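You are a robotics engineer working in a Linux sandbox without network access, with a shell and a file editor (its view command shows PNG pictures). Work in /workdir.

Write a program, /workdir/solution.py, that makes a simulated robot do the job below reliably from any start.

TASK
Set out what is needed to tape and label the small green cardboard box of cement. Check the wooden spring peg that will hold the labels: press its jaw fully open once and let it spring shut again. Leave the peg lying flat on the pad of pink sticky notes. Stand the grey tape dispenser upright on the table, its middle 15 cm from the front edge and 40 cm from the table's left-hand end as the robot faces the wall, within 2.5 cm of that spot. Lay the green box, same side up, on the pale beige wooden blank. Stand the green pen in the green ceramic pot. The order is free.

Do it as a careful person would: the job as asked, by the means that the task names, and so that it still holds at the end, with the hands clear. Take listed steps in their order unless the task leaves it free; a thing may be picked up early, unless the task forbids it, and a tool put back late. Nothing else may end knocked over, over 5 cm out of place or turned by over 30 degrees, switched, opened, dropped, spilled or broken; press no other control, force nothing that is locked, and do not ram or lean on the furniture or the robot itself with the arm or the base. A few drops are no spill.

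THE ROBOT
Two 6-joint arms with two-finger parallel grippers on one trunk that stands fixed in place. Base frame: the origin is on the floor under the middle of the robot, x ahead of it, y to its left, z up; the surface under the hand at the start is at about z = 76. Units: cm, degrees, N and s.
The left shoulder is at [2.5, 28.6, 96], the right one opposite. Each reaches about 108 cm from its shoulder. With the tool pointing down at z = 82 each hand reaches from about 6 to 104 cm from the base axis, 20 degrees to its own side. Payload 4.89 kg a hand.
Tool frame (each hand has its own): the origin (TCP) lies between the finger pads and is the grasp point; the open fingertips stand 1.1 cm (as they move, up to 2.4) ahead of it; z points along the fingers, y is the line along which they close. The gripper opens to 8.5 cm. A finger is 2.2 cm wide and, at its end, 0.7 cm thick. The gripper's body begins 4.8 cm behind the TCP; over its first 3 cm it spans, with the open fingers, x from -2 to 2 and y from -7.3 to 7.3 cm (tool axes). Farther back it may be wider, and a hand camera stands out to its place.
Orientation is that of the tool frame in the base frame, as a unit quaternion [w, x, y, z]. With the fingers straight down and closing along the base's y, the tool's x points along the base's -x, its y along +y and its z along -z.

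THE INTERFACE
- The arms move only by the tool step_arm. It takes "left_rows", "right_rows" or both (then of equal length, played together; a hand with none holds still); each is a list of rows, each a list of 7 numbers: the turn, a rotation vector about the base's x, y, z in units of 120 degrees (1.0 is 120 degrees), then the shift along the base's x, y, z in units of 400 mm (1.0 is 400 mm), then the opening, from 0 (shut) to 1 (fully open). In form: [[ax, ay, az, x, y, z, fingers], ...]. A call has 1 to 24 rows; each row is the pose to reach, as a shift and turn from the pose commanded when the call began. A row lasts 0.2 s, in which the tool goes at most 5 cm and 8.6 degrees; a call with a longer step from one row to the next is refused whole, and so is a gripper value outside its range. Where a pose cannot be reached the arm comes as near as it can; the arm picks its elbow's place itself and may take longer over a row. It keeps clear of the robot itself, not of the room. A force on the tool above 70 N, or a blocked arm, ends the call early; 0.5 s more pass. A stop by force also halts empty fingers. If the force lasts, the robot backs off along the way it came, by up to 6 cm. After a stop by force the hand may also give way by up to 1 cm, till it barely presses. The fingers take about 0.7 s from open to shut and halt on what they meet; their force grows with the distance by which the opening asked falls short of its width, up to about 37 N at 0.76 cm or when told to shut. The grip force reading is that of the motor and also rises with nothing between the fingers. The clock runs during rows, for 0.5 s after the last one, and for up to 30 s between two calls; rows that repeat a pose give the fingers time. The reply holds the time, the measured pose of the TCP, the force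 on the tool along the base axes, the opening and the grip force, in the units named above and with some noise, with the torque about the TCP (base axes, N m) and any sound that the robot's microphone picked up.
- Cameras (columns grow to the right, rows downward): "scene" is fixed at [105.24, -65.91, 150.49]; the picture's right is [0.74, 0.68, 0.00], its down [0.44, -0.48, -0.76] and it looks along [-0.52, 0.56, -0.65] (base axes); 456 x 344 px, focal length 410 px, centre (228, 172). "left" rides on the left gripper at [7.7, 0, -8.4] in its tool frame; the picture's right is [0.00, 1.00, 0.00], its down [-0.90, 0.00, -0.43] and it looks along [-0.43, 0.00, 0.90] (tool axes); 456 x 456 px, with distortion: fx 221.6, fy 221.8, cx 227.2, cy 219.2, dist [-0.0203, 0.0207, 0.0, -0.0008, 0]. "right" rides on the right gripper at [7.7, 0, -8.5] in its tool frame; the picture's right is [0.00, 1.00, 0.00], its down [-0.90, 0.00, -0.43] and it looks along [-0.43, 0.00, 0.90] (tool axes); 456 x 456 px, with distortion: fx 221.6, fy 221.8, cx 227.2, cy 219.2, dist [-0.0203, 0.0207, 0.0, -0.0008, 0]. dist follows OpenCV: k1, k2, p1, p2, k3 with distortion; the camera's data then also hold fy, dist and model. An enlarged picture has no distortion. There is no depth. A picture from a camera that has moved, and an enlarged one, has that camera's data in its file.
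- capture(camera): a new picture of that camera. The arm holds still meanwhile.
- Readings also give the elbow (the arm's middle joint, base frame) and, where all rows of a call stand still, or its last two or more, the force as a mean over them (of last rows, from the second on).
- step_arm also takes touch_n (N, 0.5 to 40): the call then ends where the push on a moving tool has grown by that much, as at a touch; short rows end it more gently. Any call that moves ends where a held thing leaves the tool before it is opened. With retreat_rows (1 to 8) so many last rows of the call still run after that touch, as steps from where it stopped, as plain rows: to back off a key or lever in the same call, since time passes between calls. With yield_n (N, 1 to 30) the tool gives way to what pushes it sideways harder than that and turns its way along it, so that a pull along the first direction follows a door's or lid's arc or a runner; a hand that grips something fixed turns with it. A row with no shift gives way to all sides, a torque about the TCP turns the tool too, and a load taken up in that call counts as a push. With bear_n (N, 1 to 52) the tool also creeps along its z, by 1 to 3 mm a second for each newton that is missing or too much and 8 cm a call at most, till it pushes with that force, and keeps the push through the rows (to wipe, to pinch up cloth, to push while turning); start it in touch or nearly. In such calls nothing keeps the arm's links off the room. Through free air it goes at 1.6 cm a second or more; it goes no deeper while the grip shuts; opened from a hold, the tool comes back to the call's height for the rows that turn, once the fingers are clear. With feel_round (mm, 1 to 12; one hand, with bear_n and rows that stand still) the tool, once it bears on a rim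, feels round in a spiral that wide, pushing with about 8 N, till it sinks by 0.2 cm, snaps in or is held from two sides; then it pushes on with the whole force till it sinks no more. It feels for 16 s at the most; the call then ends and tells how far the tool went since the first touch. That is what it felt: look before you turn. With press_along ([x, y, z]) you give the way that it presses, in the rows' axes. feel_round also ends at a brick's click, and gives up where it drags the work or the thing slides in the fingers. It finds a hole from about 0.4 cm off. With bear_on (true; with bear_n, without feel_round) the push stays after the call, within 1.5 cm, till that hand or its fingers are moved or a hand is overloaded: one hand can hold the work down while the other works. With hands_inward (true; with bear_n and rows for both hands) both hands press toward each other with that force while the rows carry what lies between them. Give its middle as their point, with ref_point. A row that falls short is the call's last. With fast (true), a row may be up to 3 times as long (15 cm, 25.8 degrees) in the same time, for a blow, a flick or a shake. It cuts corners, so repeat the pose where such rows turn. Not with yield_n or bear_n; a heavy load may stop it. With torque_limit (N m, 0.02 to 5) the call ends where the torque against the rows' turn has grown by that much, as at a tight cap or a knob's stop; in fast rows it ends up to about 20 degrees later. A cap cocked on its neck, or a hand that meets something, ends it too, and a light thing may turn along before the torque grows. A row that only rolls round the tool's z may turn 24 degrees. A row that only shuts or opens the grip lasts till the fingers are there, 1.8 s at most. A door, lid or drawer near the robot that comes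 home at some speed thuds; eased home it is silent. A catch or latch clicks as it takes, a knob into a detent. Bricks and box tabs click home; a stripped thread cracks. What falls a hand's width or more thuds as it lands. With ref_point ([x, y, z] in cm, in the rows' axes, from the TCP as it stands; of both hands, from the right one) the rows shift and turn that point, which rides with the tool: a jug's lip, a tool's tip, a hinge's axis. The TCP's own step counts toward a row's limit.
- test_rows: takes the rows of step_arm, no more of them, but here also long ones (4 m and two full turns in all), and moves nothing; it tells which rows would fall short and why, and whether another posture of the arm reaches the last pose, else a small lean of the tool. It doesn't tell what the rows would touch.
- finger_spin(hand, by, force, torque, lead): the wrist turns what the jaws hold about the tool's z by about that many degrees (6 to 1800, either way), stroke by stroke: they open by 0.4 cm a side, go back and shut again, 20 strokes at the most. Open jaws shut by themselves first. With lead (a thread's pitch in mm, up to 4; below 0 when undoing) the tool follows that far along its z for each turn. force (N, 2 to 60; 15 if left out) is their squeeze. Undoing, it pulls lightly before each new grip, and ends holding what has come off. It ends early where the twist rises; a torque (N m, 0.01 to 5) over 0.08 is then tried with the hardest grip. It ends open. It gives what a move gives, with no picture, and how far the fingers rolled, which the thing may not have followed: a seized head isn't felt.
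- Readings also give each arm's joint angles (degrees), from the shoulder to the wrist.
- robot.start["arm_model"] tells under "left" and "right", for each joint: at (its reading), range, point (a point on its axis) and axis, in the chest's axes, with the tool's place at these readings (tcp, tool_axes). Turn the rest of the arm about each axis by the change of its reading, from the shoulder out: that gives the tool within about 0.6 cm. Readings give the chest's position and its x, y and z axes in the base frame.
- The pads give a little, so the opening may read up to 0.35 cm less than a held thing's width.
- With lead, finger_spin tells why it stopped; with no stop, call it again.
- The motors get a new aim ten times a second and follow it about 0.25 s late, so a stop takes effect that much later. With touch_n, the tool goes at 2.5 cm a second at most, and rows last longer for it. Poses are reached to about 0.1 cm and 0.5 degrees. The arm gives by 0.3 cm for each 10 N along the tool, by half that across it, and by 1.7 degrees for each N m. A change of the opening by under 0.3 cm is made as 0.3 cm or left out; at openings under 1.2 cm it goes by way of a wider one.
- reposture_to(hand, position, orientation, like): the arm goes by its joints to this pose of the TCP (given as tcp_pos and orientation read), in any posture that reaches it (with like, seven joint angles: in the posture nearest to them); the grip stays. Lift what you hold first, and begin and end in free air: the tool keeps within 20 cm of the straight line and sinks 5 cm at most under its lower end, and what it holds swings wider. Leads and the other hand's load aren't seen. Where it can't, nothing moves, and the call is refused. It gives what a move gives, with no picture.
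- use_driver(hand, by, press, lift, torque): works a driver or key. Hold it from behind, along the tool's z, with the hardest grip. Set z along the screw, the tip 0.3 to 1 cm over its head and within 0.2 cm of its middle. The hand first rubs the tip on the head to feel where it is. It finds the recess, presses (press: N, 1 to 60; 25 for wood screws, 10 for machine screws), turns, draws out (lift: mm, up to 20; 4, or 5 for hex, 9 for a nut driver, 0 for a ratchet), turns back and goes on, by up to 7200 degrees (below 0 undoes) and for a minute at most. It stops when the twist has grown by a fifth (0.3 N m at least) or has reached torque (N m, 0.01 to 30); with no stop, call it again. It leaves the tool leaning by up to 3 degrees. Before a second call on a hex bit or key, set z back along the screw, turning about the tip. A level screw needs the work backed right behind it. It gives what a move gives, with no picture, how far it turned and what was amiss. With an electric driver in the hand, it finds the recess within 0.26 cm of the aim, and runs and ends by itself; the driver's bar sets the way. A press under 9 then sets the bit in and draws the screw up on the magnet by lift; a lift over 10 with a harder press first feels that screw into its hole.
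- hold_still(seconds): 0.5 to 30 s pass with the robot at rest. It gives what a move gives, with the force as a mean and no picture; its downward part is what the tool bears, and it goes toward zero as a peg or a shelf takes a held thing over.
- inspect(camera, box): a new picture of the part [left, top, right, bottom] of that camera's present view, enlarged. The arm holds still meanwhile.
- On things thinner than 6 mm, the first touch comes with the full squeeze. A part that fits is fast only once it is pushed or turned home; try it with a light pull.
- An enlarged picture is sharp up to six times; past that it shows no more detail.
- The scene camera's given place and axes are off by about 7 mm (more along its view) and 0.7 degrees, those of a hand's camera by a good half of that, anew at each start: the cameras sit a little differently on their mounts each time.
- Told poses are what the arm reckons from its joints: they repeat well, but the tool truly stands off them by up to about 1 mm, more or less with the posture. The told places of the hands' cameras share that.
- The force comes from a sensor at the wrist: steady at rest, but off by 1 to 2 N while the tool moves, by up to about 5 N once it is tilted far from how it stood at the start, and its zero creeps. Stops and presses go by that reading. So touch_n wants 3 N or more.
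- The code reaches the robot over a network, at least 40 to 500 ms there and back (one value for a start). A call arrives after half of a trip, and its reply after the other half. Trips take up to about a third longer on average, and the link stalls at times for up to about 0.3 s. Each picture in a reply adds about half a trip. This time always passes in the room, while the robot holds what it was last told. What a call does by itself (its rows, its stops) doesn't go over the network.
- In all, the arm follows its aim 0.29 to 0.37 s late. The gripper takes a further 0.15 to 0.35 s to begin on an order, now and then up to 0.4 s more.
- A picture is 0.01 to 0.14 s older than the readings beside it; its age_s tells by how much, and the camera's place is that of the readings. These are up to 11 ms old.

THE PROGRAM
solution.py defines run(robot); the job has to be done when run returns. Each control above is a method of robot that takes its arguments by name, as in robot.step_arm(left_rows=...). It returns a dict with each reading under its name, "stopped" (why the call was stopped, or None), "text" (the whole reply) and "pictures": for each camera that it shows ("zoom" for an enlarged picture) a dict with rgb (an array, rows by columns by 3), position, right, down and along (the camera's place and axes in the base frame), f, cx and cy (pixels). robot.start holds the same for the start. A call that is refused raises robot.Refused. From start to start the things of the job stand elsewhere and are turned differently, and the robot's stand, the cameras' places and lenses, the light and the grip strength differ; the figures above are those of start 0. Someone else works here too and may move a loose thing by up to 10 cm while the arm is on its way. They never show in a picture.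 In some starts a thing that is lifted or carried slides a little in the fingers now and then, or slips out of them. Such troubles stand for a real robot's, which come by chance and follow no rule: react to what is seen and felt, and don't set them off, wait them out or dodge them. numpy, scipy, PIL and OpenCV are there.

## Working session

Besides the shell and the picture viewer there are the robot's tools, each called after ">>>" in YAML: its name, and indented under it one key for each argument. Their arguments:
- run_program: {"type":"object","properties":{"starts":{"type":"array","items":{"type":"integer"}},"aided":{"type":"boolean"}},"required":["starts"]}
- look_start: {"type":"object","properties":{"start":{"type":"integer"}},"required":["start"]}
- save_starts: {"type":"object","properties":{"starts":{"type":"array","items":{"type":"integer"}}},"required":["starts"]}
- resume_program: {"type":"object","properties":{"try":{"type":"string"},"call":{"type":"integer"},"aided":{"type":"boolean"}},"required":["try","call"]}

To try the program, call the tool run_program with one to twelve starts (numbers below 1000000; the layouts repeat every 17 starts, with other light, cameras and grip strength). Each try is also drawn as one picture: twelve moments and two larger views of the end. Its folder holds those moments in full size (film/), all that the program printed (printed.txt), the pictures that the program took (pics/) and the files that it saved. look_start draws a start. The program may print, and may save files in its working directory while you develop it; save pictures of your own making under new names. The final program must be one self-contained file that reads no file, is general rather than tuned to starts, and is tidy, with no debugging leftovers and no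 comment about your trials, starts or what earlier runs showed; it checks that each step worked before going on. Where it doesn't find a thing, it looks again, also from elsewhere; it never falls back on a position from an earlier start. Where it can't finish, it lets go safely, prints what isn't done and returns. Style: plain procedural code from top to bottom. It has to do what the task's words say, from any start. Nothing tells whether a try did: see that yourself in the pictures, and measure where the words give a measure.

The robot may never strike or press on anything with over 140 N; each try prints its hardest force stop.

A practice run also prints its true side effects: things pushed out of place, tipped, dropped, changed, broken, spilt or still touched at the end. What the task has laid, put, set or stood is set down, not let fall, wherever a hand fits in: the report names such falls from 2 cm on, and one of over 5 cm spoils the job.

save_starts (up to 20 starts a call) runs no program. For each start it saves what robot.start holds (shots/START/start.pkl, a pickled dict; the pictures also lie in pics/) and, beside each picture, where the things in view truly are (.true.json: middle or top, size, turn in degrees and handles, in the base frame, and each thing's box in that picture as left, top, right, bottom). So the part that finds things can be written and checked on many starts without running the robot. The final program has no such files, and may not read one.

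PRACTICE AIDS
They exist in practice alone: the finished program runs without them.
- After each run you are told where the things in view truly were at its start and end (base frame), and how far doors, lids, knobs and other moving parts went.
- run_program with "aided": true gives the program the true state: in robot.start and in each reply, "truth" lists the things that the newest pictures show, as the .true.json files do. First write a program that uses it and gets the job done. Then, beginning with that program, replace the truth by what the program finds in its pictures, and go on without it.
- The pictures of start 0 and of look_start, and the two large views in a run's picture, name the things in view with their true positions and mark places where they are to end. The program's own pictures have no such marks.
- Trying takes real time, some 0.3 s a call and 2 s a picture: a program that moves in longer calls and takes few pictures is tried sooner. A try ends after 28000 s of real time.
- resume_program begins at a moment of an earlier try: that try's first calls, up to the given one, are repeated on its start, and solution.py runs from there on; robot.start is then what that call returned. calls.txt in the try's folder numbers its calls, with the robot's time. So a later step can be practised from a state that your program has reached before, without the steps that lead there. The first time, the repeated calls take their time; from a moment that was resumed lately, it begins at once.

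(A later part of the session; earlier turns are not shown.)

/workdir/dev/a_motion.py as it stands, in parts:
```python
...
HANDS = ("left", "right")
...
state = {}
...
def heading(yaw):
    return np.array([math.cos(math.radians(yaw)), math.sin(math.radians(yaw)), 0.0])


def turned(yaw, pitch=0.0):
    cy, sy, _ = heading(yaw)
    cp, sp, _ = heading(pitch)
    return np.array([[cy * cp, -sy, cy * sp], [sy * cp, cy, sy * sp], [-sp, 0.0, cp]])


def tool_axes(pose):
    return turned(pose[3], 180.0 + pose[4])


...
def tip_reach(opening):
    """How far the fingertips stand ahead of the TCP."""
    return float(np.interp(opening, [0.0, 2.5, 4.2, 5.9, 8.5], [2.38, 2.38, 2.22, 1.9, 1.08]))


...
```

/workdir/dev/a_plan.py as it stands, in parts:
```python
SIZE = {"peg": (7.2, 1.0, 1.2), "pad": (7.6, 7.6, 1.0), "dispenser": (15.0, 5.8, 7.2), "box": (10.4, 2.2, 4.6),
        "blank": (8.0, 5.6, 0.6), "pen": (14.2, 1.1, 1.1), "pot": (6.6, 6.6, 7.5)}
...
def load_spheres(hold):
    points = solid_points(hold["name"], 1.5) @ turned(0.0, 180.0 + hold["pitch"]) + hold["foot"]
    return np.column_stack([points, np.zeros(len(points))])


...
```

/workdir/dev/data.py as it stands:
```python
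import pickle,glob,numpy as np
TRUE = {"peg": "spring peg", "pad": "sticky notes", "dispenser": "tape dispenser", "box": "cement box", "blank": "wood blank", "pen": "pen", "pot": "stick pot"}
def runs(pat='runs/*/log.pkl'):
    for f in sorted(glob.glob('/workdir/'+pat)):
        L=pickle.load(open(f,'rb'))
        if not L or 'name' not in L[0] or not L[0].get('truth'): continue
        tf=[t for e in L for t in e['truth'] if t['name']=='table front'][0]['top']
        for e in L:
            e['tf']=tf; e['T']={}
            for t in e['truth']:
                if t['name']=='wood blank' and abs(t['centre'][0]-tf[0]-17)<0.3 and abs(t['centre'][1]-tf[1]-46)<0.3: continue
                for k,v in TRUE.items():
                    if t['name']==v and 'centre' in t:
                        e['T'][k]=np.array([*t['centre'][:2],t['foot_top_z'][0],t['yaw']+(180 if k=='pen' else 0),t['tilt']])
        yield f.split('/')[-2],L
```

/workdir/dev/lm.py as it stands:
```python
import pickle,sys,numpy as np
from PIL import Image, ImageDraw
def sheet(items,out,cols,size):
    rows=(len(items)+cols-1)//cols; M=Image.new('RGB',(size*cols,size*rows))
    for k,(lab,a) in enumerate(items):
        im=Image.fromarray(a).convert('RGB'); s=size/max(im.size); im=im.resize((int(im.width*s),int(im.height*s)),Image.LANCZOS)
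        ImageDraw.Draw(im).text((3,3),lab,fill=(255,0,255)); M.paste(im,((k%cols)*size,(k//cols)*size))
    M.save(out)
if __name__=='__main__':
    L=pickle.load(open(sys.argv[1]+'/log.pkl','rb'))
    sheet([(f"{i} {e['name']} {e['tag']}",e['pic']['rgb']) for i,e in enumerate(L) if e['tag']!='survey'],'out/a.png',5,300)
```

View /workdir/out/a.png

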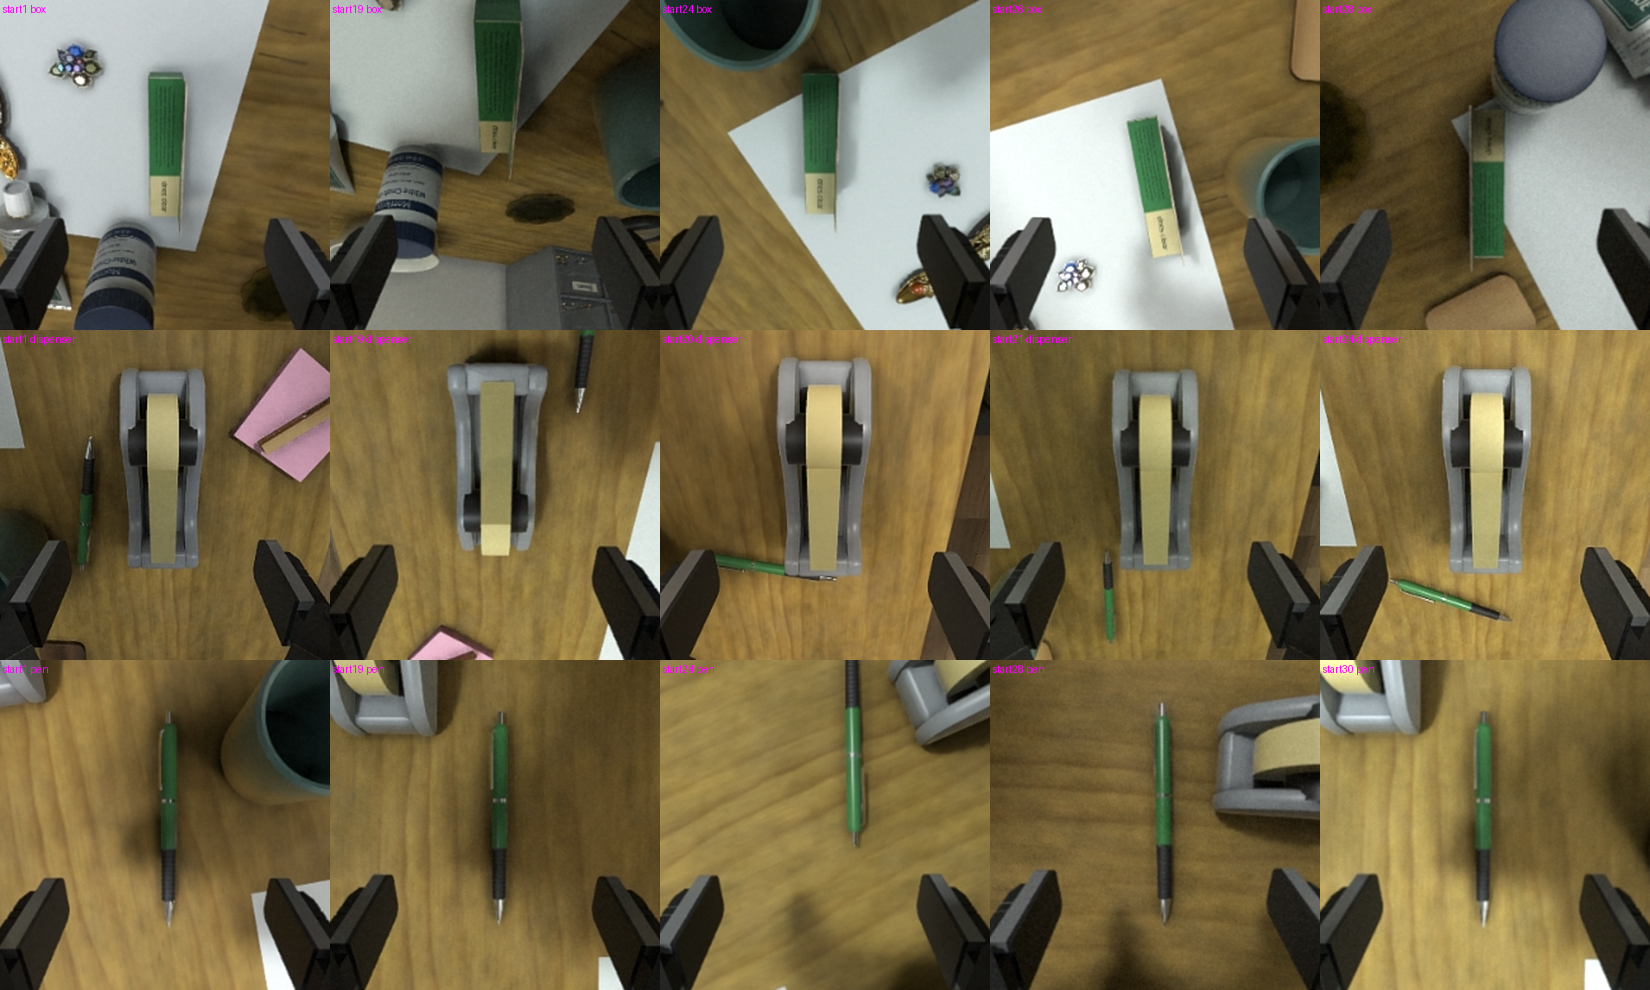

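```bash
cd /workdir; cat > dev/b_vision.py <<'E'


def ramp(values, zero, one):
    return np.clip((values - zero) / (one - zero), 0.0, 1.0)


def band(values, middle, flat, limit):
    return ramp(np.abs(values - middle), limit, flat)


def colour_maps(rgb):
    """How much each pixel looks like each material, judged against the table's wood in the same picture."""
    logs = np.log(cv2.GaussianBlur(rgb.astype(np.float32), (0, 0), 0.8) + 6.0)
    tones = np.dstack([logs[..., 0] - logs[..., 1], logs[..., 2] - logs[..., 1], logs[..., 1]])
    warm = tones[::3, ::3][(tones[::3, ::3, 0] > 0.0) & (tones[::3, ::3, 2] > 3.3)]
    wood = np.median(warm[warm[:, 1] <= np.percentile(warm[:, 1], 25)], axis=0)
    wood = np.median(warm[(np.abs(warm[:, :2] - wood[:2]) < [0.08, 0.13]).all(1)], axis=0)
    red, blue, light = np.moveaxis(tones - wood, 2, 0)
    shade = light - cv2.medianBlur(np.uint8(ramp(light, -1.5, 1.0) * 250.0), 61) / 100.0 + 1.5
    maps = {
        "wood": band(red, 0.0, 0.06, 0.11) * band(blue, -0.02, 0.1, 0.17),
        "paper": band(red, -0.22, 0.08, 0.14) * ramp(blue, 0.35, 0.45) * ramp(light, 0.25, 0.45),
        "pale": band(red, -0.01, 0.05, 0.11) * ramp(blue + 0.35 * shade, 0.04, 0.24) * ramp(blue, 0.42, 0.32) * ramp(light, -0.6, -0.3),
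        "pink": ramp(red, -0.19, -0.1) * ramp(blue, 0.4, 0.52) * ramp(light, -0.5, -0.2),
        "green": ramp(red, -0.24, -0.44) * ramp(blue + 0.3 * red, 0.3, 0.2),
        "teal": ramp(red, -0.24, -0.38) * ramp(blue + 0.3 * red, 0.12, 0.24),
        "grey": band(red, -0.2, 0.1, 0.17) * ramp(blue, 0.15, 0.4) * ramp(light, 0.55, 0.35),
        "cream": band(red, -0.15, 0.06, 0.11) * band(blue, 0.21, 0.12, 0.22) * ramp(light, -0.7, -0.4),
        "black": ramp(light, -0.25, -0.75) * ramp(blue, 0.1, 0.28),
    }
    return {name: np.float32(values) for name, values in maps.items()}, np.float32(tones - wood)


def take_view(hand, picture, opening):
    """A picture without distortion, with its camera's corrected place and its materials."""
    lens = np.array([[picture["f"], 0.0, picture["cx"]], [0.0, picture.get("fy", picture["f"]), picture["cy"]], [0.0, 0.0, 1.0]])
    rgb = cv2.undistort(picture["rgb"], lens, np.array(picture.get("dist", np.zeros(5))))
    axes = np.array([picture["right"], picture["down"], picture["along"]])
    maps, tones = colour_maps(rgb)
    return {"hand": hand, "rgb": rgb, "axes": axes, "lens": lens, "maps": maps, "tones": tones,
            "position": picture["position"] + state["camera shift"][hand] @ axes}
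E
cat > dev/vt.py <<'E'
import sys; sys.path.insert(0,'/workdir/dev')
from data import *
from lm import sheet
for f in ('a_motion','a_plan','b_vision'): exec(open(f'/workdir/dev/{f}.py').read(),globals())
state['camera shift']={'left':np.zeros(3),'right':np.zeros(3)}
np.set_printoptions(precision=2,suppress=True,linewidth=200)
PAL={"wood":(70,50,10),"paper":(130,130,130),"pale":(255,150,0),"pink":(255,0,200),"green":(0,255,0),"teal":(0,200,255),"grey":(60,60,255),"cream":(255,255,120),"black":(150,0,0)}
def paint(v):
    return np.clip(sum(v['maps'][k][...,None]*np.array(c) for k,c in PAL.items()),0,255).astype(np.uint8)
E
python - <<'E'
exec(open('/workdir/dev/vt.py').read())
items=[]
for i,(name,L) in enumerate(runs()):
    if i in(0,2,3,5,6,8):
        for k in (3,6):
            e=L[k]; v=take_view(e['hand'],e['pic'],8.5); items+=[(name,v['rgb'][:330]),(name,paint(v)[:330])]
ims=[i[1] for i in items]
cv2.imwrite('out/a.png',np.vstack([np.hstack(ims[i:i+4]) for i in range(0,16,4)])[:,:,::-1])
E
```

```text
(no output)
```

View /workdir/out/a.png

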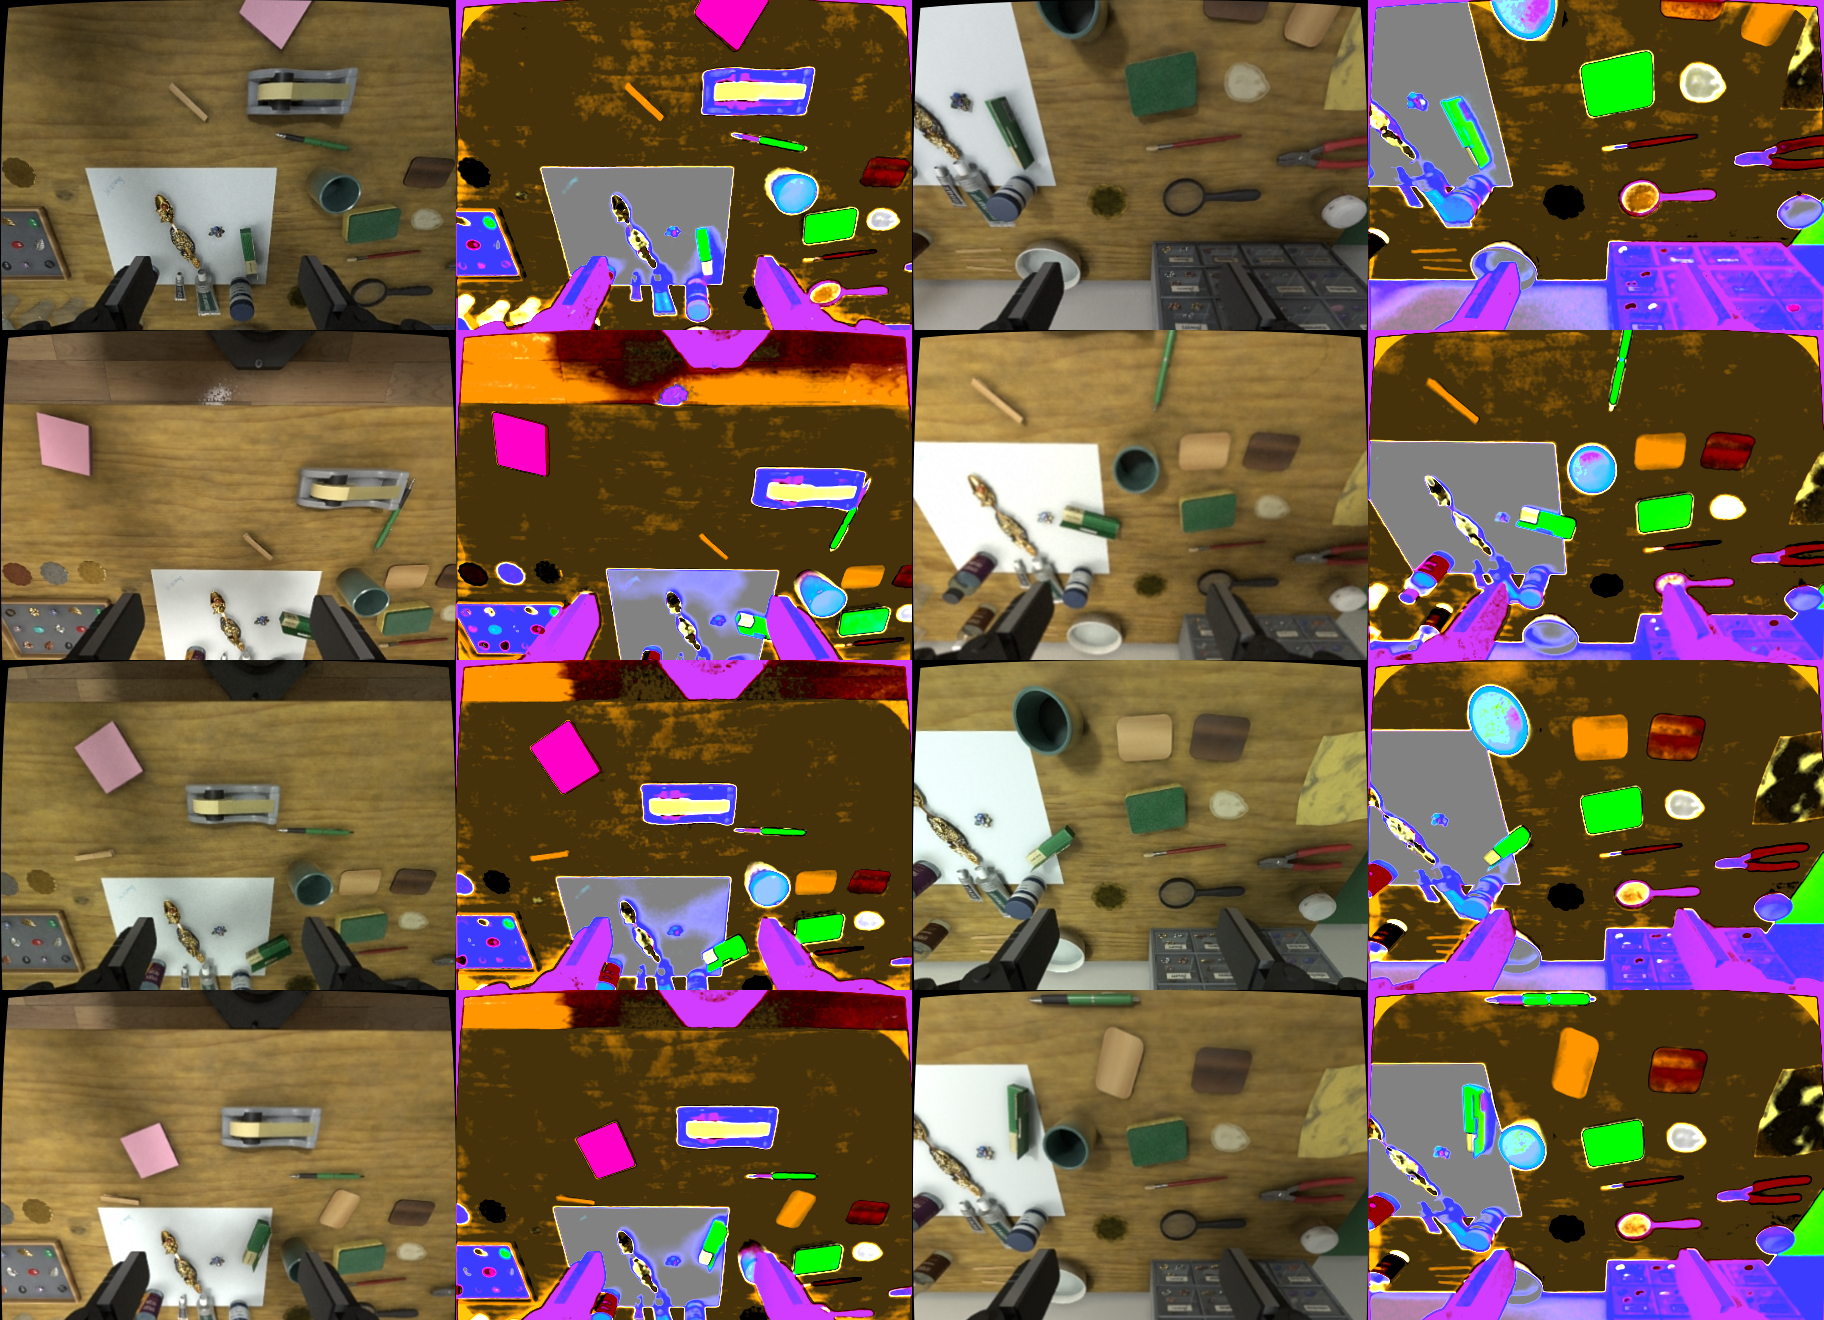

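```bash
cd /workdir; cat > dev/b_vision.py <<'E'


def slab(x0, x1, half_width, z0, z1):
    return np.array([(x, y, z) for x in (x0, x1) for y in (-half_width, half_width) for z in (z0, z1)])


def drum(radius, z0, z1):
    return np.array([radius * heading(yaw) + [0.0, 0.0, z] for yaw in range(0, 360, 20) for z in (z0, z1)])


# the convex parts by which each thing is known: material and corners in the thing's own frame
LOOKS = {
    "peg": [("pale", slab(-3.6, 3.6, 0.5, 0.9, 1.2))],
    "pad": [("pink", slab(-3.8, 3.8, 3.8, 0.7, 1.0))],
    "blank": [("pale", slab(-4.0, 4.0, 2.8, 0.5, 0.6))],
    "pen": [("green", slab(-2.3, 6.3, 0.5, 0.4, 0.7)), ("black", slab(-5.6, -2.3, 0.5, 0.4, 0.7))],
    "box": [("green", slab(-5.2, 1.6, 1.1, 0.3, 2.2)), ("cream", slab(1.6, 5.2, 1.1, 2.0, 2.2))],
    "dispenser": [("plastic", np.vstack([slab(-7.5, 7.5, 2.9, 0.5, 2.0), slab(-7.3, 7.3, 2.6, 5.0, 5.0)])),
                  ("cream", slab(-6.0, 7.0, 0.95, 5.5, 6.5))],
    "pot": [("teal", drum(3.3, 7.0, 7.5))],
}


def ramp(values, zero, one):
    return np.clip((values - zero) / (one - zero), 0.0, 1.0)


def band(values, middle, flat, limit):
    return ramp(np.abs(values - middle), limit, flat)


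def tones_of(rgb):
    """Redness, blueness and lightness of each pixel, counted from those of the table's wood."""
    logs = np.log(cv2.GaussianBlur(rgb.astype(np.float32), (0, 0), 0.8) + 6.0)
    tones = np.dstack([logs[..., 0] - logs[..., 1], logs[..., 2] - logs[..., 1], logs[..., 1]])
    lit = tones[::3, ::3].reshape(-1, 3)
    lit = lit[lit[:, 2] > min(3.3, np.median(lit[:, 2]))]
    yellowest = np.median(lit[lit[:, 1] <= np.percentile(lit[:, 1], 10)], axis=0)
    distance = np.abs((lit[:, :2] - yellowest[:2]) / [0.08, 0.15]).max(1)
    return tones - np.median(lit[distance <= max(1.0, distance.min())], axis=0)


def materials(tones):
    """How much each pixel looks like each material, from 0 to 1."""
    red, blue, light = np.moveaxis(tones, 2, 0)
    shine = light - cv2.medianBlur(np.uint8(ramp(light, -1.5, 1.0) * 250.0), 61) / 100.0 + 1.5
    maps = {
        "wood": band(red, 0.0, 0.06, 0.11) * band(blue, -0.02, 0.1, 0.17),
        "paper": band(red, -0.22, 0.08, 0.14) * ramp(blue, 0.35, 0.45) * ramp(light, 0.25, 0.45),
        "pale": band(red, -0.01, 0.05, 0.11) * ramp(blue + 0.35 * shine, 0.04, 0.24) * ramp(blue, 0.42, 0.32) * ramp(light, -0.6, -0.3),
        "pink": ramp(red, -0.19, -0.1) * ramp(blue, 0.4, 0.52) * ramp(light, -0.5, -0.2),
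        "green": ramp(red, -0.24, -0.44) * ramp(blue + 0.3 * red, 0.3, 0.2),
        "teal": ramp(red, -0.24, -0.38) * ramp(blue + 0.3 * red, 0.12, 0.24),
        "grey": band(red, -0.2, 0.1, 0.17) * ramp(blue, 0.15, 0.4) * ramp(light, 0.55, 0.35),
        "cream": band(red, -0.15, 0.06, 0.11) * band(blue, 0.21, 0.12, 0.22) * ramp(light, -0.7, -0.4),
        "black": ramp(light, -0.25, -0.75) * ramp(blue, 0.1, 0.28) * ramp(red, -0.4, -0.3),
    }
    maps["plastic"] = np.minimum(1.0, maps["grey"] + maps["cream"] + maps["black"])
    return {name: np.float32(values) for name, values in maps.items()}


def project(view, points):
    x, y, z = np.moveaxis((points - view["position"]) @ view["axes"].T, -1, 0)
    x, y = x / np.maximum(z, 0.5), y / np.maximum(z, 0.5)
    spread = np.minimum(x * x + y * y, 3.0)
    scale = view["f"] * (1.0 + view["dist"][0] * spread + view["dist"][1] * spread ** 2)
    return np.float32(np.stack([view["cx"] + scale * x, view["cy"] + scale * y], -1))


def sample(image, pixels):
    return cv2.remap(image, pixels, None, cv2.INTER_LINEAR)


def hand_parts(opening):
    """Convex pieces, in the tool frame, of what the hand hides from its own camera."""
    half, tip = opening / 2, tip_reach(opening)
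    outlines = [(1.25, [(half - 0.1, tip + 0.15), (half + 0.8, tip + 0.15), (half - 0.1, tip - 3.9), (half + 1.5, tip - 1.6)]),
                (2.0, [(half + 0.5, tip - 3.0), (half + 3.0, tip - 3.0), (0.6, -7.0), (7.5, -7.0)])]
    parts = [np.array([(x, side * y, z) for x in (-depth, depth) for y, z in outline])
             for depth, outline in outlines for side in (-1, 1)]
    return parts + [slab(-6.5, 2.0, 2.6, -8.0, -6.2)]


def make_view(hand, picture, pose, opening, load=None):
    axes = np.array([picture["right"], picture["down"], picture["along"]])
    view = {"axes": axes, "position": picture["position"] + state["camera shift"][hand] @ axes, "f": picture["f"],
            "cx": picture["cx"], "cy": picture["cy"], "dist": picture.get("dist", (0.0, 0.0)),
            "tones": np.float32(tones_of(picture["rgb"])), "clear": np.ones(picture["rgb"].shape[:2], np.float32)}
    view["maps"] = materials(view["tones"])
    for part in hand_parts(opening) + ([] if load is None else [load]):
        outline = cv2.convexHull(project(view, part @ tool_axes(pose).T + pose[:3]))
        cv2.fillConvexPoly(view["clear"], np.int32(outline.round()), 0.0)
    view["clear"] = cv2.erode(view["clear"], np.ones((5, 5)))
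    return view


def camera_shift(hand, pictures, pose, opening):
    """Where the camera truly sits on its mount, from where its pictures show the open fingertips."""
    warmth = np.max([np.float32(p["rgb"][..., 0]) - p["rgb"][..., 2] for p in pictures], axis=0)
    state["camera shift"][hand] = np.zeros(3)
    view = make_view(hand, pictures[-1], pose, opening)
    corners = np.array([(x, side * opening / 2, tip_reach(opening)) for side in (-1, 1) for x in (1.1, -0.95)])
    corners = corners @ tool_axes(pose).T + pose[:3]
    seen = []
    for top, inner in project(view, corners).reshape(2, 2, 2):
        left, up = int(inner[0]) - 30, int(top[1]) - 25
        window = cv2.resize(warmth[up:up + 75, left:left + 60], None, fx=4, fy=4, interpolation=cv2.INTER_CUBIC)
        dark = ndimage.label(window < 0.45 * np.percentile(window, 85) + 0.55 * np.percentile(window, 5))[0]
        rows, columns = np.nonzero(dark == np.bincount(dark[dark > 0]).argmax())
        edge = np.percentile(columns[rows < rows.min() + 160], 99.5 if inner[0] < view["cx"] else 0.5)
        seen += [up - 0.4 + np.percentile(rows, 0.3) / 4, left - 0.4 + edge / 4]

    def misfit(shift):
        pixels = project({**view, "position": view["position"] + shift @ view["axes"]}, corners)
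        return np.sum((pixels[[0, 1, 2, 3], [1, 0, 1, 0]] - seen) ** 2) + shift @ shift

    best = minimize(misfit, np.zeros(3), method="Powell")
    return best.x if best.fun < 12.0 and np.linalg.norm(best.x) < 1.5 else np.zeros(3)


def outline_match(name, place, view, reach):
    """Contrast across the thing's outline as it would show there: its sum, the length in sight and the whole length."""
    totals = np.zeros(3)
    steps = (np.arange(12) + 0.5)[:, None, None] / 12
    scale = view["f"] / max((place[:3] - view["position"]) @ view["axes"][2], 3.0)
    offsets = np.maximum(reach * scale, 1.0) * np.array([-1.0, -0.5, 0.5, 1.0])[:, None, None, None]
    for material, corners in LOOKS[name]:
        outline = cv2.convexHull(project(view, corners @ turned(place[3]).T + place[:3]))[:, 0]
        edges = np.roll(outline, -1, axis=0) - outline
        lengths = np.maximum(np.linalg.norm(edges, axis=1), 1e-3)
        outward = edges[:, ::-1] * [1.0, -1.0] / lengths[:, None]
        pixels = np.float32(outline + steps * edges + offsets * outward).reshape(4, -1, 2)
        values, weights = sample(view["maps"][material], pixels), sample(view["clear"], pixels).min(0) * np.tile(lengths, 12) / 12
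        totals += [weights @ (values[:2].mean(0) - values[2:].mean(0)), weights.sum(), lengths.sum()]
    return totals


def fit(name, guess, views):
    """The place near a guess that suits the views best, and how well it does, from 0 to 1."""
    shown = [outline_match(name, guess, view, 0.4) for view in views]
    views = [views[i] for i in np.argsort([-seen * seen / whole for _, seen, whole in shown])[:4]]
    units = np.array([[1.0, 0.0, 0.0, 0.0], [0.0, 1.0, 0.0, 0.0], [0.0, 0.0, 0.0, 90.0 / SIZE[name][0]]])
    place = np.array(guess, float)
    for reach in (0.3 + 0.12 * SIZE[name][1], 0.35):
        best = minimize(lambda step: -sum(outline_match(name, place + step @ units, view, reach)[0] for view in views),
                        np.zeros(3), method="Nelder-Mead",
                        options={"initial_simplex": np.vstack([np.zeros(3), reach * np.eye(3)]), "xatol": 0.02, "fatol": 0.3})
        place = place + best.x @ units
    contrast, seen, whole = np.sum([outline_match(name, place, view, 0.45) for view in views], axis=0)
    return place, contrast / max(seen, 0.4 * whole)


def floor_grid(low, high, cell):
    return np.stack(np.meshgrid(np.arange(low[0], high[0], cell), np.arange(low[1], high[1], cell), [0.0], indexing="ij"), -1)[:, :, 0]


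def from_above(views, material, points):
    """A material's map on a level grid of points, steep and near views counting most."""
    total, weight = 0.0, 1e-12
    for view in views:
        pixels, ray = project(view, points), view["position"] - points
        trust = sample(view["clear"], pixels) * ray[..., 2] ** 4 / np.sum(ray * ray, -1) ** 3
        total, weight = total + trust * sample(view["maps"][material], pixels), weight + trust
    return np.float32(total / weight)


def candidates(name, views, low, high, foot, count):
    """The places within a rectangle where the thing's footprint suits the views best."""
    cell, margin = 0.3, SIZE[name][0] / 2 + 1.5
    grid = floor_grid(low - margin, high + margin, cell)
    middle = int(margin / cell)
    layers = [from_above(views, material, grid + [0.0, 0.0, foot + corners[:, 2].mean()]) for material, corners in LOOKS[name]]
    yaws = np.arange(0.0, {"pot": 1.0, "pad": 90.0, "peg": 180.0, "blank": 180.0}.get(name, 360.0), 7.5)
    scores = np.zeros((len(yaws), *grid.shape[:2]), np.float32)
    for score, yaw in zip(scores, yaws):
        for layer, (_, corners) in zip(layers, LOOKS[name]):
            inside = np.zeros((2 * middle + 1,) * 2, np.uint8)
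            outline = cv2.convexHull(np.float32((corners @ turned(yaw).T)[:, 1::-1] / cell + middle))
            cv2.fillConvexPoly(inside, np.int32(outline * 16), 1, shift=4)
            distance = cv2.distanceTransform(1 - inside, cv2.DIST_L2, 3)
            around = (distance > 1.0) & (distance < 4.0)
            score += cv2.filter2D(layer, -1, np.float32(inside / inside.sum() - around / around.sum()))
    best = scores.max(0) * ((grid[..., :2] >= low) & (grid[..., :2] <= high)).all(-1)
    rows, columns = np.nonzero(best == ndimage.maximum_filter(best, 13))
    order = np.argsort(-best[rows, columns])[:count]
    return [np.array([*grid[i, j, :2], foot, yaws[scores[:, i, j].argmax()]]) for i, j in zip(rows[order], columns[order])]
E
cat >> dev/vt.py <<'E'
def calibrated(L):
    for h in HANDS:
        S=[e for e in L if e['tag']=='survey' and e['hand']==h]
        state['camera shift'][h]=camera_shift(h,[e['pic'] for e in S],S[-1]['pose'],S[-1]['opening'])
def V(e):
    load=None
    if e['tag']=='held' and e['held']: load=load_spheres(e['held'])[:,:3]
    v=make_view(e['hand'],e['pic'],e['pose'],e['opening'],load); v['rgb']=e['pic']['rgb']; return v
SYM={'pot':1e-9,'pad':90,'peg':180,'blank':180}
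def err(name,p,t):
    d=(p[:3]-t[:3])@turned(t[3]); s=SYM.get(name,360)
    return np.array([d[0],d[1],(p[3]-t[3]+s/2)%s-s/2])
def draw(v,name,p,col=(255,0,0),im=None):
    im=v['rgb'].copy() if im is None else im
    for m,c in LOOKS[name]:
        cv2.polylines(im,[np.int32(cv2.convexHull(project(v,c@turned(p[3]).T+p[:3]))*16)],True,col,1,cv2.LINE_AA,4)
    return im
E
cat > dev/t1.py <<'E'
exec(open('/workdir/dev/vt.py').read())
import time
R={}
for name,L in runs():
    t0=time.time(); calibrated(L); S=[e for e in L if e['tag']=='survey']; vs=[V(e) for e in S]
    T={}
    for e in S: T.update(e['T'])
    tf=S[0]['tf']; low=np.array([tf[0]-13+1,-62]); high=np.array([tf[0]-13+62,tf[1]+79])
    for k in LOOKS:
        F=sorted([fit(k,c,vs) for c in candidates(k,vs,low,high,76.0,3)],key=lambda f:-f[1])
        other=max([f[1] for f in F if np.linalg.norm(f[0][:2]-F[0][0][:2])>3]+[0])
        R.setdefault(k,[]).append([*err(k,F[0][0],T[k]),F[0][1],other])
    print(name,state['camera shift']['left'],state['camera shift']['right'],round(time.time()-t0))
for k,r in R.items():
    r=np.array(r); print(f'{k:10} mean',r[:,:3].mean(0),'max',np.abs(r[:,:3]).max(0),'score',r[:,3].min().round(2),r[:,3].mean().round(2),'other',r[:,4].max().round(2),'gap',(r[:,3]-r[:,4]).min().round(2))
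E
python dev/t1.py
```

```text
006_start1 [-0.09 -0.38  0.09] [ 0.23 -0.16 -0.73] 4
007_start19 [ 0.07 -0.29  0.18] [0.07 0.06 0.69] 4
007_start20 [0.51 0.19 0.05] [-0.02 -0.35  0.89] 4
007_start21 [0.24 0.38 0.35] [-0.09 -0.08 -0.54] 4
007_start24 [ 0.15 -0.3   0.  ] [ 0.47 -0.45 -1.05] 4
007_start26 [-0.07 -0.29  0.4 ] [ 0.38 -0.41 -0.38] 3
007_start28 [-0.19 -0.29  0.36] [-0.41  0.19  0.62] 4
007_start30 [ 0.21 -0.03  0.37] [ 0.07 -0.2   0.  ] 4
007_start32 [-0.2  -0.37  0.08] [ 0.38  0.11 -0.48] 4
peg        mean [ 0.06  0.17 -0.6 ] max [0.53 0.8  1.54] score 0.78 0.85 other 0.68 gap 0.1
pad        mean [ 0.08  0.01 -0.24] max [0.28 0.91 1.25] score 0.69 0.84 other 0.14 gap 0.6
blank      mean [-0.04 -0.09  0.72] max [0.35 0.37 3.13] score 0.43 0.54 other 0.33 gap 0.18
pen        mean [ 0.25  0.01 -0.64] max [0.72 0.22 2.21] score 0.54 0.64 other 0.3 gap 0.31
box        mean [ 0.   -0.25 -1.75] max [0.18 0.99 5.  ] score 0.3 0.48 other 0.4 gap 0.07
dispenser  mean [-0.28 -0.23 -0.37] max [0.78 0.64 0.71] score 0.46 0.58 other 0.26 gap 0.3
pot        mean [ 0.04 -0.07 -0.  ] max [0.31 0.36 0.  ] score 0.45 0.53 other 0.26 gap 0.2
```

```bash
cd /workdir; cat > dev/t2.py <<'E'
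exec(open('/workdir/dev/vt.py').read())
# true camera offset from all close and far views (given truth), compared with the fingertip estimate
for name,L in runs():
    calibrated(L)
    for h in HANDS:
        E=[e for e in L if e['hand']==h and e['tag'] in('survey','hover','side','placed')]
        vs=[V(e) for e in E]; est=state['camera shift'][h].copy()
        pairs=[]
        for e,v in zip(E,vs):
            for k in('pad','blank','peg','pen','box','pot'):
                if k in e['T'] and e['T'][k][4]<3:
                    c,s,w=outline_match(k,e['T'][k][:4],v,0.5)
                    if s>0.7*w and c/s>0.25: pairs.append((k,e['T'][k][:4],v))
        def cost(x,reach):
            Rr=Rotation.from_rotvec(x[3:],degrees=True).as_matrix()
            return -sum(outline_match(k,t,{**v,'position':v['position']+(x[:3]-est)@v['axes'],'axes':Rr@v['axes']},reach)[0] for k,t,v in pairs)
        x=np.r_[est,0,0,0]
        for reach in(0.5,0.3): x=minimize(cost,x,args=(reach,),method='Powell',options={'xtol':0.02,'ftol':1e-4}).x
        print(name,h,len(pairs),'est',est,'fit',x,'gain',round(cost(x,.3)/cost(np.r_[est,0,0,0],.3),2),round(cost(x,.3)/cost(np.zeros(6),.3),2))
E
time python dev/t2.py
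```

```text
006_start1 left 16 est [-0.09 -0.38  0.09] fit [-0.32 -0.32 -0.28  0.44 -0.32 -0.03] gain 1.31 1.38
006_start1 right 20 est [ 0.23 -0.16 -0.73] fit [ 0.02  0.08 -0.81  0.13 -0.53 -0.1 ] gain 1.52 2.45
007_start19 left 28 est [ 0.07 -0.29  0.18] fit [-0.25 -0.09 -0.22 -0.04 -0.27  0.24] gain 1.7 1.28
007_start19 right 18 est [0.07 0.06 0.69] fit [-0.1   0.18  0.58 -0.   -0.23 -0.12] gain 1.13 1.41
007_start20 left 17 est [0.51 0.19 0.05] fit [ 0.4   0.41 -0.32  0.08 -0.24  0.52] gain 1.72 3.51
007_start20 right 23 est [-0.02 -0.35  0.89] fit [ 0.   -0.22  0.65  0.12  0.18  0.5 ] gain 1.38 2.18
007_start21 left 12 est [0.24 0.38 0.35] fit [ 0.17  0.82 -0.02  0.05 -0.23 -0.28] gain 1.47 5.08
007_start21 right 25 est [-0.09 -0.08 -0.54] fit [-0.05 -0.05 -0.9   0.08 -0.15 -0.14] gain 1.26 1.86
007_start24 left 20 est [ 0.15 -0.3   0.  ] fit [-0.04  0.19 -0.27 -0.6  -0.65 -0.42] gain 1.34 1.85
007_start24 right 14 est [ 0.47 -0.45 -1.05] fit [ 0.09 -0.33 -0.45  0.59 -0.03  0.18] gain 2.66 1.29
007_start26 left 13 est [-0.07 -0.29  0.4 ] fit [-0.15  0.14  0.09 -0.04 -0.02 -0.25] gain 1.49 1.09
007_start26 right 31 est [ 0.38 -0.41 -0.38] fit [ 0.22 -0.26 -0.64  0.1  -0.47  0.3 ] gain 1.28 3.18
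007_start28 left 14 est [-0.19 -0.29  0.36] fit [-0.06  0.14  0.43  0.11  0.07 -0.22] gain 1.47 1.32
007_start28 right 33 est [-0.41  0.19  0.62] fit [-0.48  0.31  0.59 -0.15 -0.12 -0.35] gain 1.06 3.74
007_start30 left 19 est [ 0.21 -0.03  0.37] fit [ 0.09 -0.06 -0.19  0.12 -0.22 -0.13] gain 1.22 1.21
007_start30 right 21 est [ 0.07 -0.2   0.  ] fit [-0.06  0.   -0.18  0.07 -0.25  0.25] gain 1.37 1.18
007_start32 left 24 est [-0.2  -0.37  0.08] fit [-0.26 -0.35 -0.26  0.12 -0.28 -0.07] gain 1.13 1.52
007_start32 right 15 est [ 0.38  0.11 -0.48] fit [ 0.2   0.28 -0.17  0.26 -0.13  0.55] gain 1.73 2.42
real	0m31.120s
user	0m30.937s
sys	0m0.372s
```

```bash
cd /workdir; cat > dev/t3.py <<'E'
exec(open('/workdir/dev/vt.py').read())
R={}; bad=[]
BASE={'peg':'pad','box':'blank','pen':'pot'}
for name,L in runs():
    calibrated(L)
    for i,e in enumerate(L):
        if e['tag'] in('survey','zoom','pressed'): continue
        k=e['name']
        if e['tag']=='held': k=BASE.get(k)
        if e['tag']=='placed' and k=='pen': k='pot'
        if k is None or k not in e['T'] or e['T'][k][4]>5: continue
        v=V(e); t=e['T'][k]; rng=np.random.default_rng(i); c=t[:2]+rng.uniform(-4,4,2)
        F=sorted([fit(k,g,[v]) for g in candidates(k,[v],c-12,c+12,t[2],3)],key=lambda f:-f[1])
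        p,s=F[0]; other=max([f[1] for f in F if np.linalg.norm(f[0][:2]-p[:2])>3]+[0])
        d=(p[:3]-t[:3])@turned(e['pose'][3]); d[2]=err(k,p,t)[2]
        if np.abs(d[:2]).max()>1 or abs(d[2])>8: bad.append((f'{name} {i} {k} {e["tag"]} {s:.2f}',draw(v,k,p,im=draw(v,k,t,(0,0,255))))); print('BAD',bad[-1][0],d); continue
        R.setdefault((k,e['tag']),[]).append([*d,s,other])
for k,r in sorted(R.items()):
    r=np.array(r); print(f'{k[0]:10}{k[1]:7}{len(r):3} mean',r[:,:3].mean(0),'sd',r[:,:3].std(0),'score',r[:,3].min().round(2),r[:,3].mean().round(2),'other',r[:,4].max().round(2))
if bad: sheet(bad[:12],'out/a.png',4,400)
E
time python dev/t3.py
```

```text
BAD 006_start1 14 peg low 0.69 [-0.16  1.32 -0.  ]
BAD 006_start1 26 blank held 0.22 [  2.37 -10.01 -80.35]
BAD 007_start19 14 peg low 0.77 [ 11.84  -3.53 -85.89]
BAD 007_start19 20 dispenser hover 0.65 [ -1.52   0.2  179.31]
BAD 007_start19 21 dispenser low 0.70 [  0.01   0.23 179.43]
BAD 007_start19 23 dispenser placed 0.65 [ -0.05   0.22 179.45]
BAD 007_start21 22 dispenser lost 0.71 [   0.78    0.01 -179.7 ]
BAD 007_start24 14 peg low 0.93 [11.68 -3.24 85.56]
BAD 007_start24 20 dispenser hover 0.66 [ -0.79   0.53 179.35]
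BAD 007_start24 21 dispenser low 0.65 [ -0.84   0.51 179.11]
BAD 007_start24 23 dispenser placed 0.59 [  -0.75    0.38 -179.36]
BAD 007_start24 26 blank held 0.22 [-0.18  1.99  1.39]
BAD 007_start26 14 peg low 0.56 [-0.12  1.88 -1.04]
BAD 007_start26 26 blank held 0.04 [-2.42 -0.92 30.29]
BAD 007_start28 14 peg low 0.86 [ 11.71  -3.04 -83.4 ]
BAD 007_start28 29 blank held 0.22 [  0.89  -5.21 -17.83]
BAD 007_start30 26 blank held 0.48 [ 11.11  -6.26 -69.6 ]
BAD 007_start32 14 peg low 0.26 [-0.16  1.91  2.27]
BAD 007_start32 20 dispenser hover 0.70 [   0.05    0.17 -179.97]
BAD 007_start32 21 dispenser low 0.70 [  -0.01    0.19 -179.49]
BAD 007_start32 23 dispenser placed 0.71 [ -0.05   0.17 179.86]
blank     held     2 mean [0.   0.06 0.49] sd [0.09 0.14 0.54] score 0.53 0.54 other 0.06
box       hover    7 mean [-0.08  0.02  0.3 ] sd [0.18 0.06 0.18] score 0.7 0.91 other 0.59
box       low      7 mean [-0.07  0.04  0.45] sd [0.14 0.08 0.34] score 0.7 0.9 other 0.49
box       placed   7 mean [-0.1   0.04  0.38] sd [0.11 0.1  0.35] score 0.7 0.89 other 0.59
dispenser hover    8 mean [ 0.11  0.02 -0.19] sd [0.31 0.07 0.26] score 0.71 0.77 other 0.27
dispenser lost     1 mean [ 0.51  0.06 -0.28] sd [0. 0. 0.] score 0.65 0.65 other 0.19
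dispenser low      8 mean [ 0.03  0.04 -0.25] sd [0.14 0.09 0.15] score 0.74 0.78 other 0.17
dispenser placed   6 mean [ 0.03  0.   -0.26] sd [0.2  0.08 0.4 ] score 0.67 0.72 other 0.26
pad       held     9 mean [-0.17  0.06 -0.16] sd [0.17 0.12 0.8 ] score 0.64 0.93 other 0.18
peg       hover   10 mean [-0.23  0.08 -0.52] sd [0.18 0.14 0.49] score 0.75 0.9 other 0.47
peg       low     12 mean [-0.19  0.1  -0.34] sd [0.29 0.13 0.78] score 0.57 0.79 other 0.69
peg       placed   9 mean [-0.08  0.07 -0.32] sd [0.3  0.12 0.59] score 0.55 0.71 other 0.58
peg       side     9 mean [-0.18  0.02 -0.3 ] sd [0.08 0.18 0.5 ] score 0.85 0.93 other 0.69
pen       hover    9 mean [-0.25  0.07  0.3 ] sd [0.2  0.15 0.57] score 0.82 0.86 other 0.64
pen       lost     2 mean [-0.24  0.17  0.33] sd [0.03 0.02 0.17] score 0.79 0.8 other 0.64
pen       low      8 mean [-0.3  0.1  0.2] sd [0.2  0.13 0.47] score 0.86 0.87 other 0.64
pot       held     6 mean [0.23 0.03 0.  ] sd [0.16 0.13 0.  ] score 0.76 0.82 other 0.18
pot       placed   6 mean [ 0.19 -0.01  0.  ] sd [0.17 0.14 0.  ] score 0.61 0.74 other 0.25
real	0m19.285s
user	0m19.295s
sys	0m0.155s
```

```bash
cd /workdir; python - <<'E'
exec(open('/workdir/dev/vt.py').read())
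items=[]
D=dict(runs())
for name,i,k in [('006_start1',14,'peg'),('007_start24',14,'peg'),('007_start32',14,'peg'),('006_start1',26,'blank'),('007_start24',26,'blank'),('007_start26',26,'blank')]:
    L=D[name]; calibrated(L); e=L[i]; v=V(e)
    im=draw(v,k,e['T'][k],(0,0,255)); cs,_=cv2.findContours(np.uint8(v['clear']),cv2.RETR_LIST,cv2.CHAIN_APPROX_NONE); cv2.drawContours(im,cs,-1,(255,0,0),1)
    items.append((name,im)); items.append(('',np.uint8(v['maps']['pale']*255)))
sheet(items,'out/a.png',4,400)
E
```

```text
(no output)
```

View /workdir/out/a.png

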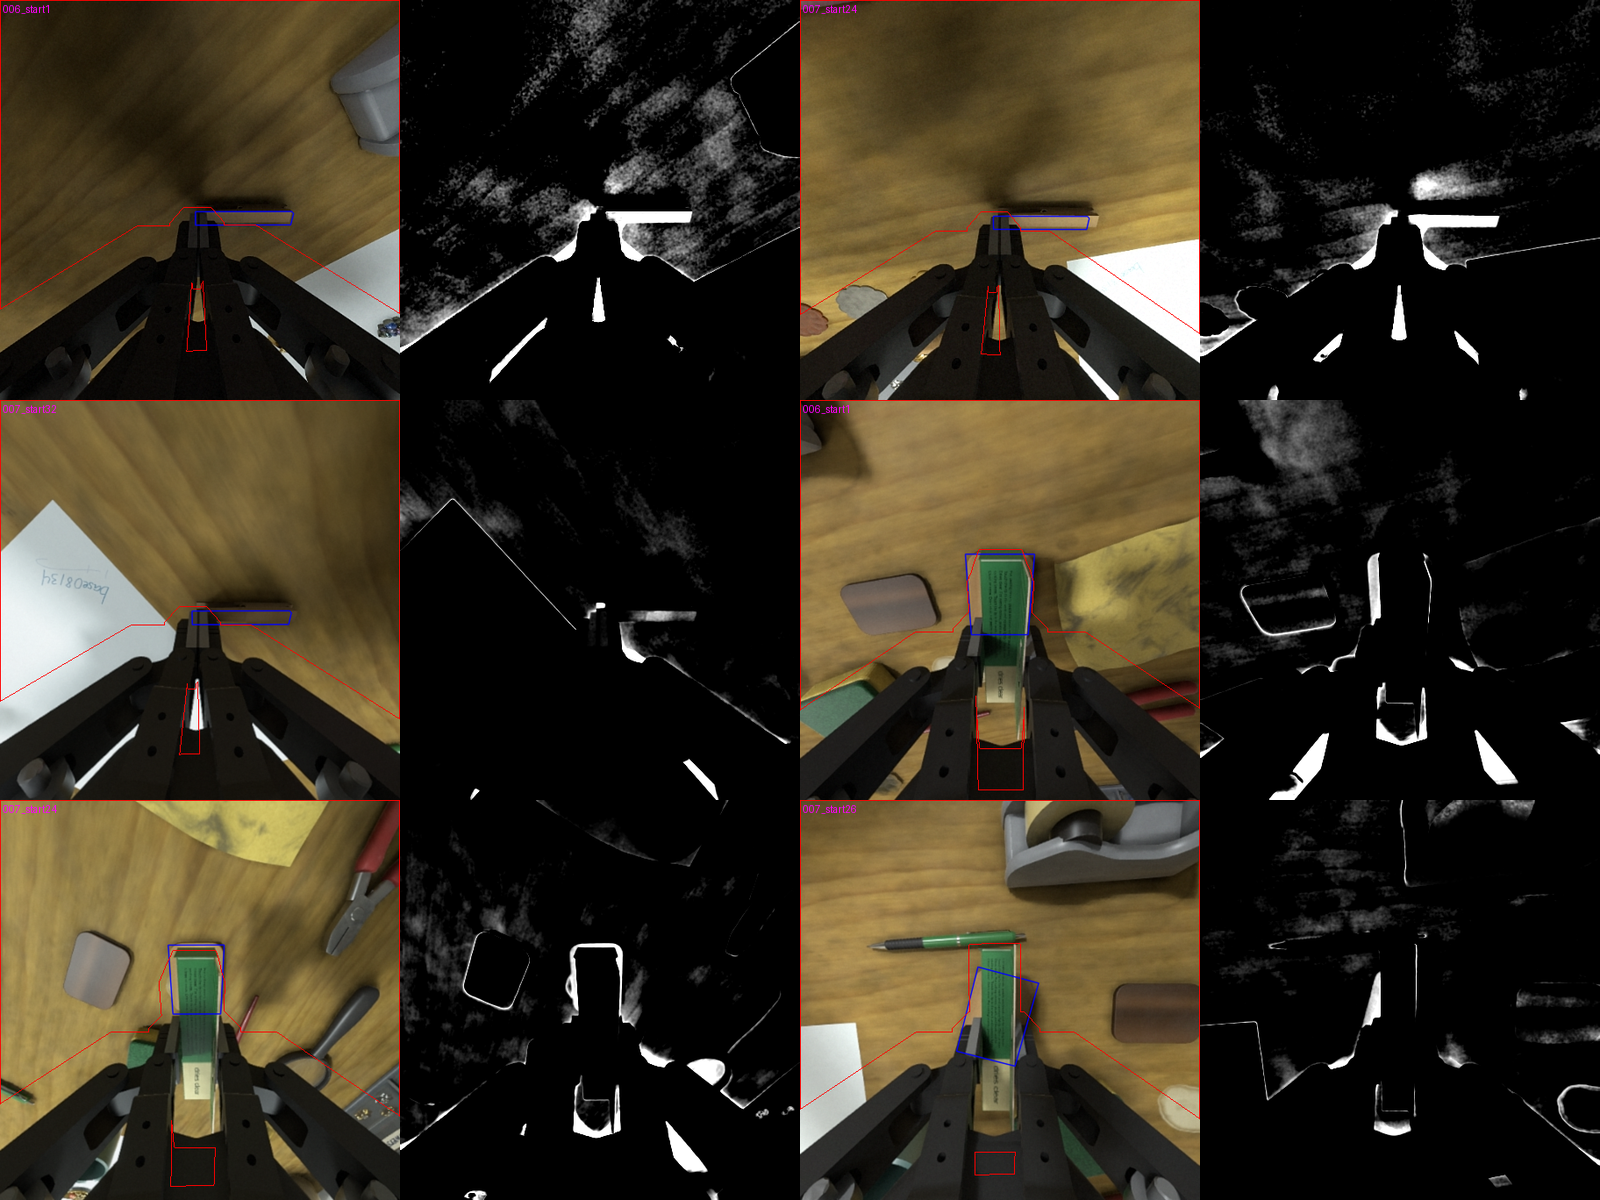

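```bash
cd /workdir; python - <<'E'
exec(open('/workdir/dev/vt.py').read())
rows=[]
for name,L in runs():
    calibrated(L); ims=[]
    for e in L:
        if e['tag'] in('side','zoom'):
            v=V(e); t=e['T']['peg']
            if e['tag']=='side': p,s=fit('peg',t[:4],[v])
            side=np.sign((v['position']-p[:3])@heading(p[3]+90))
            xs=np.arange(-4.5,4.5,0.015); zs=np.arange(2.4,-0.6,-0.015)
            P=np.stack(np.broadcast_arrays(xs[None],side*0.5,zs[:,None]),-1)@turned(p[3]).T+p[:3]
            ims.append(np.uint8(np.clip(sample(v['rgb'],project(v,P))*1.5,0,255)))
    rows.append(np.hstack(ims[:2]))
cv2.imwrite('out/a.png',cv2.resize(np.vstack(rows),None,fx=.7,fy=.7,interpolation=cv2.INTER_AREA)[:,:,::-1])
E
```

```text
(no output)
```

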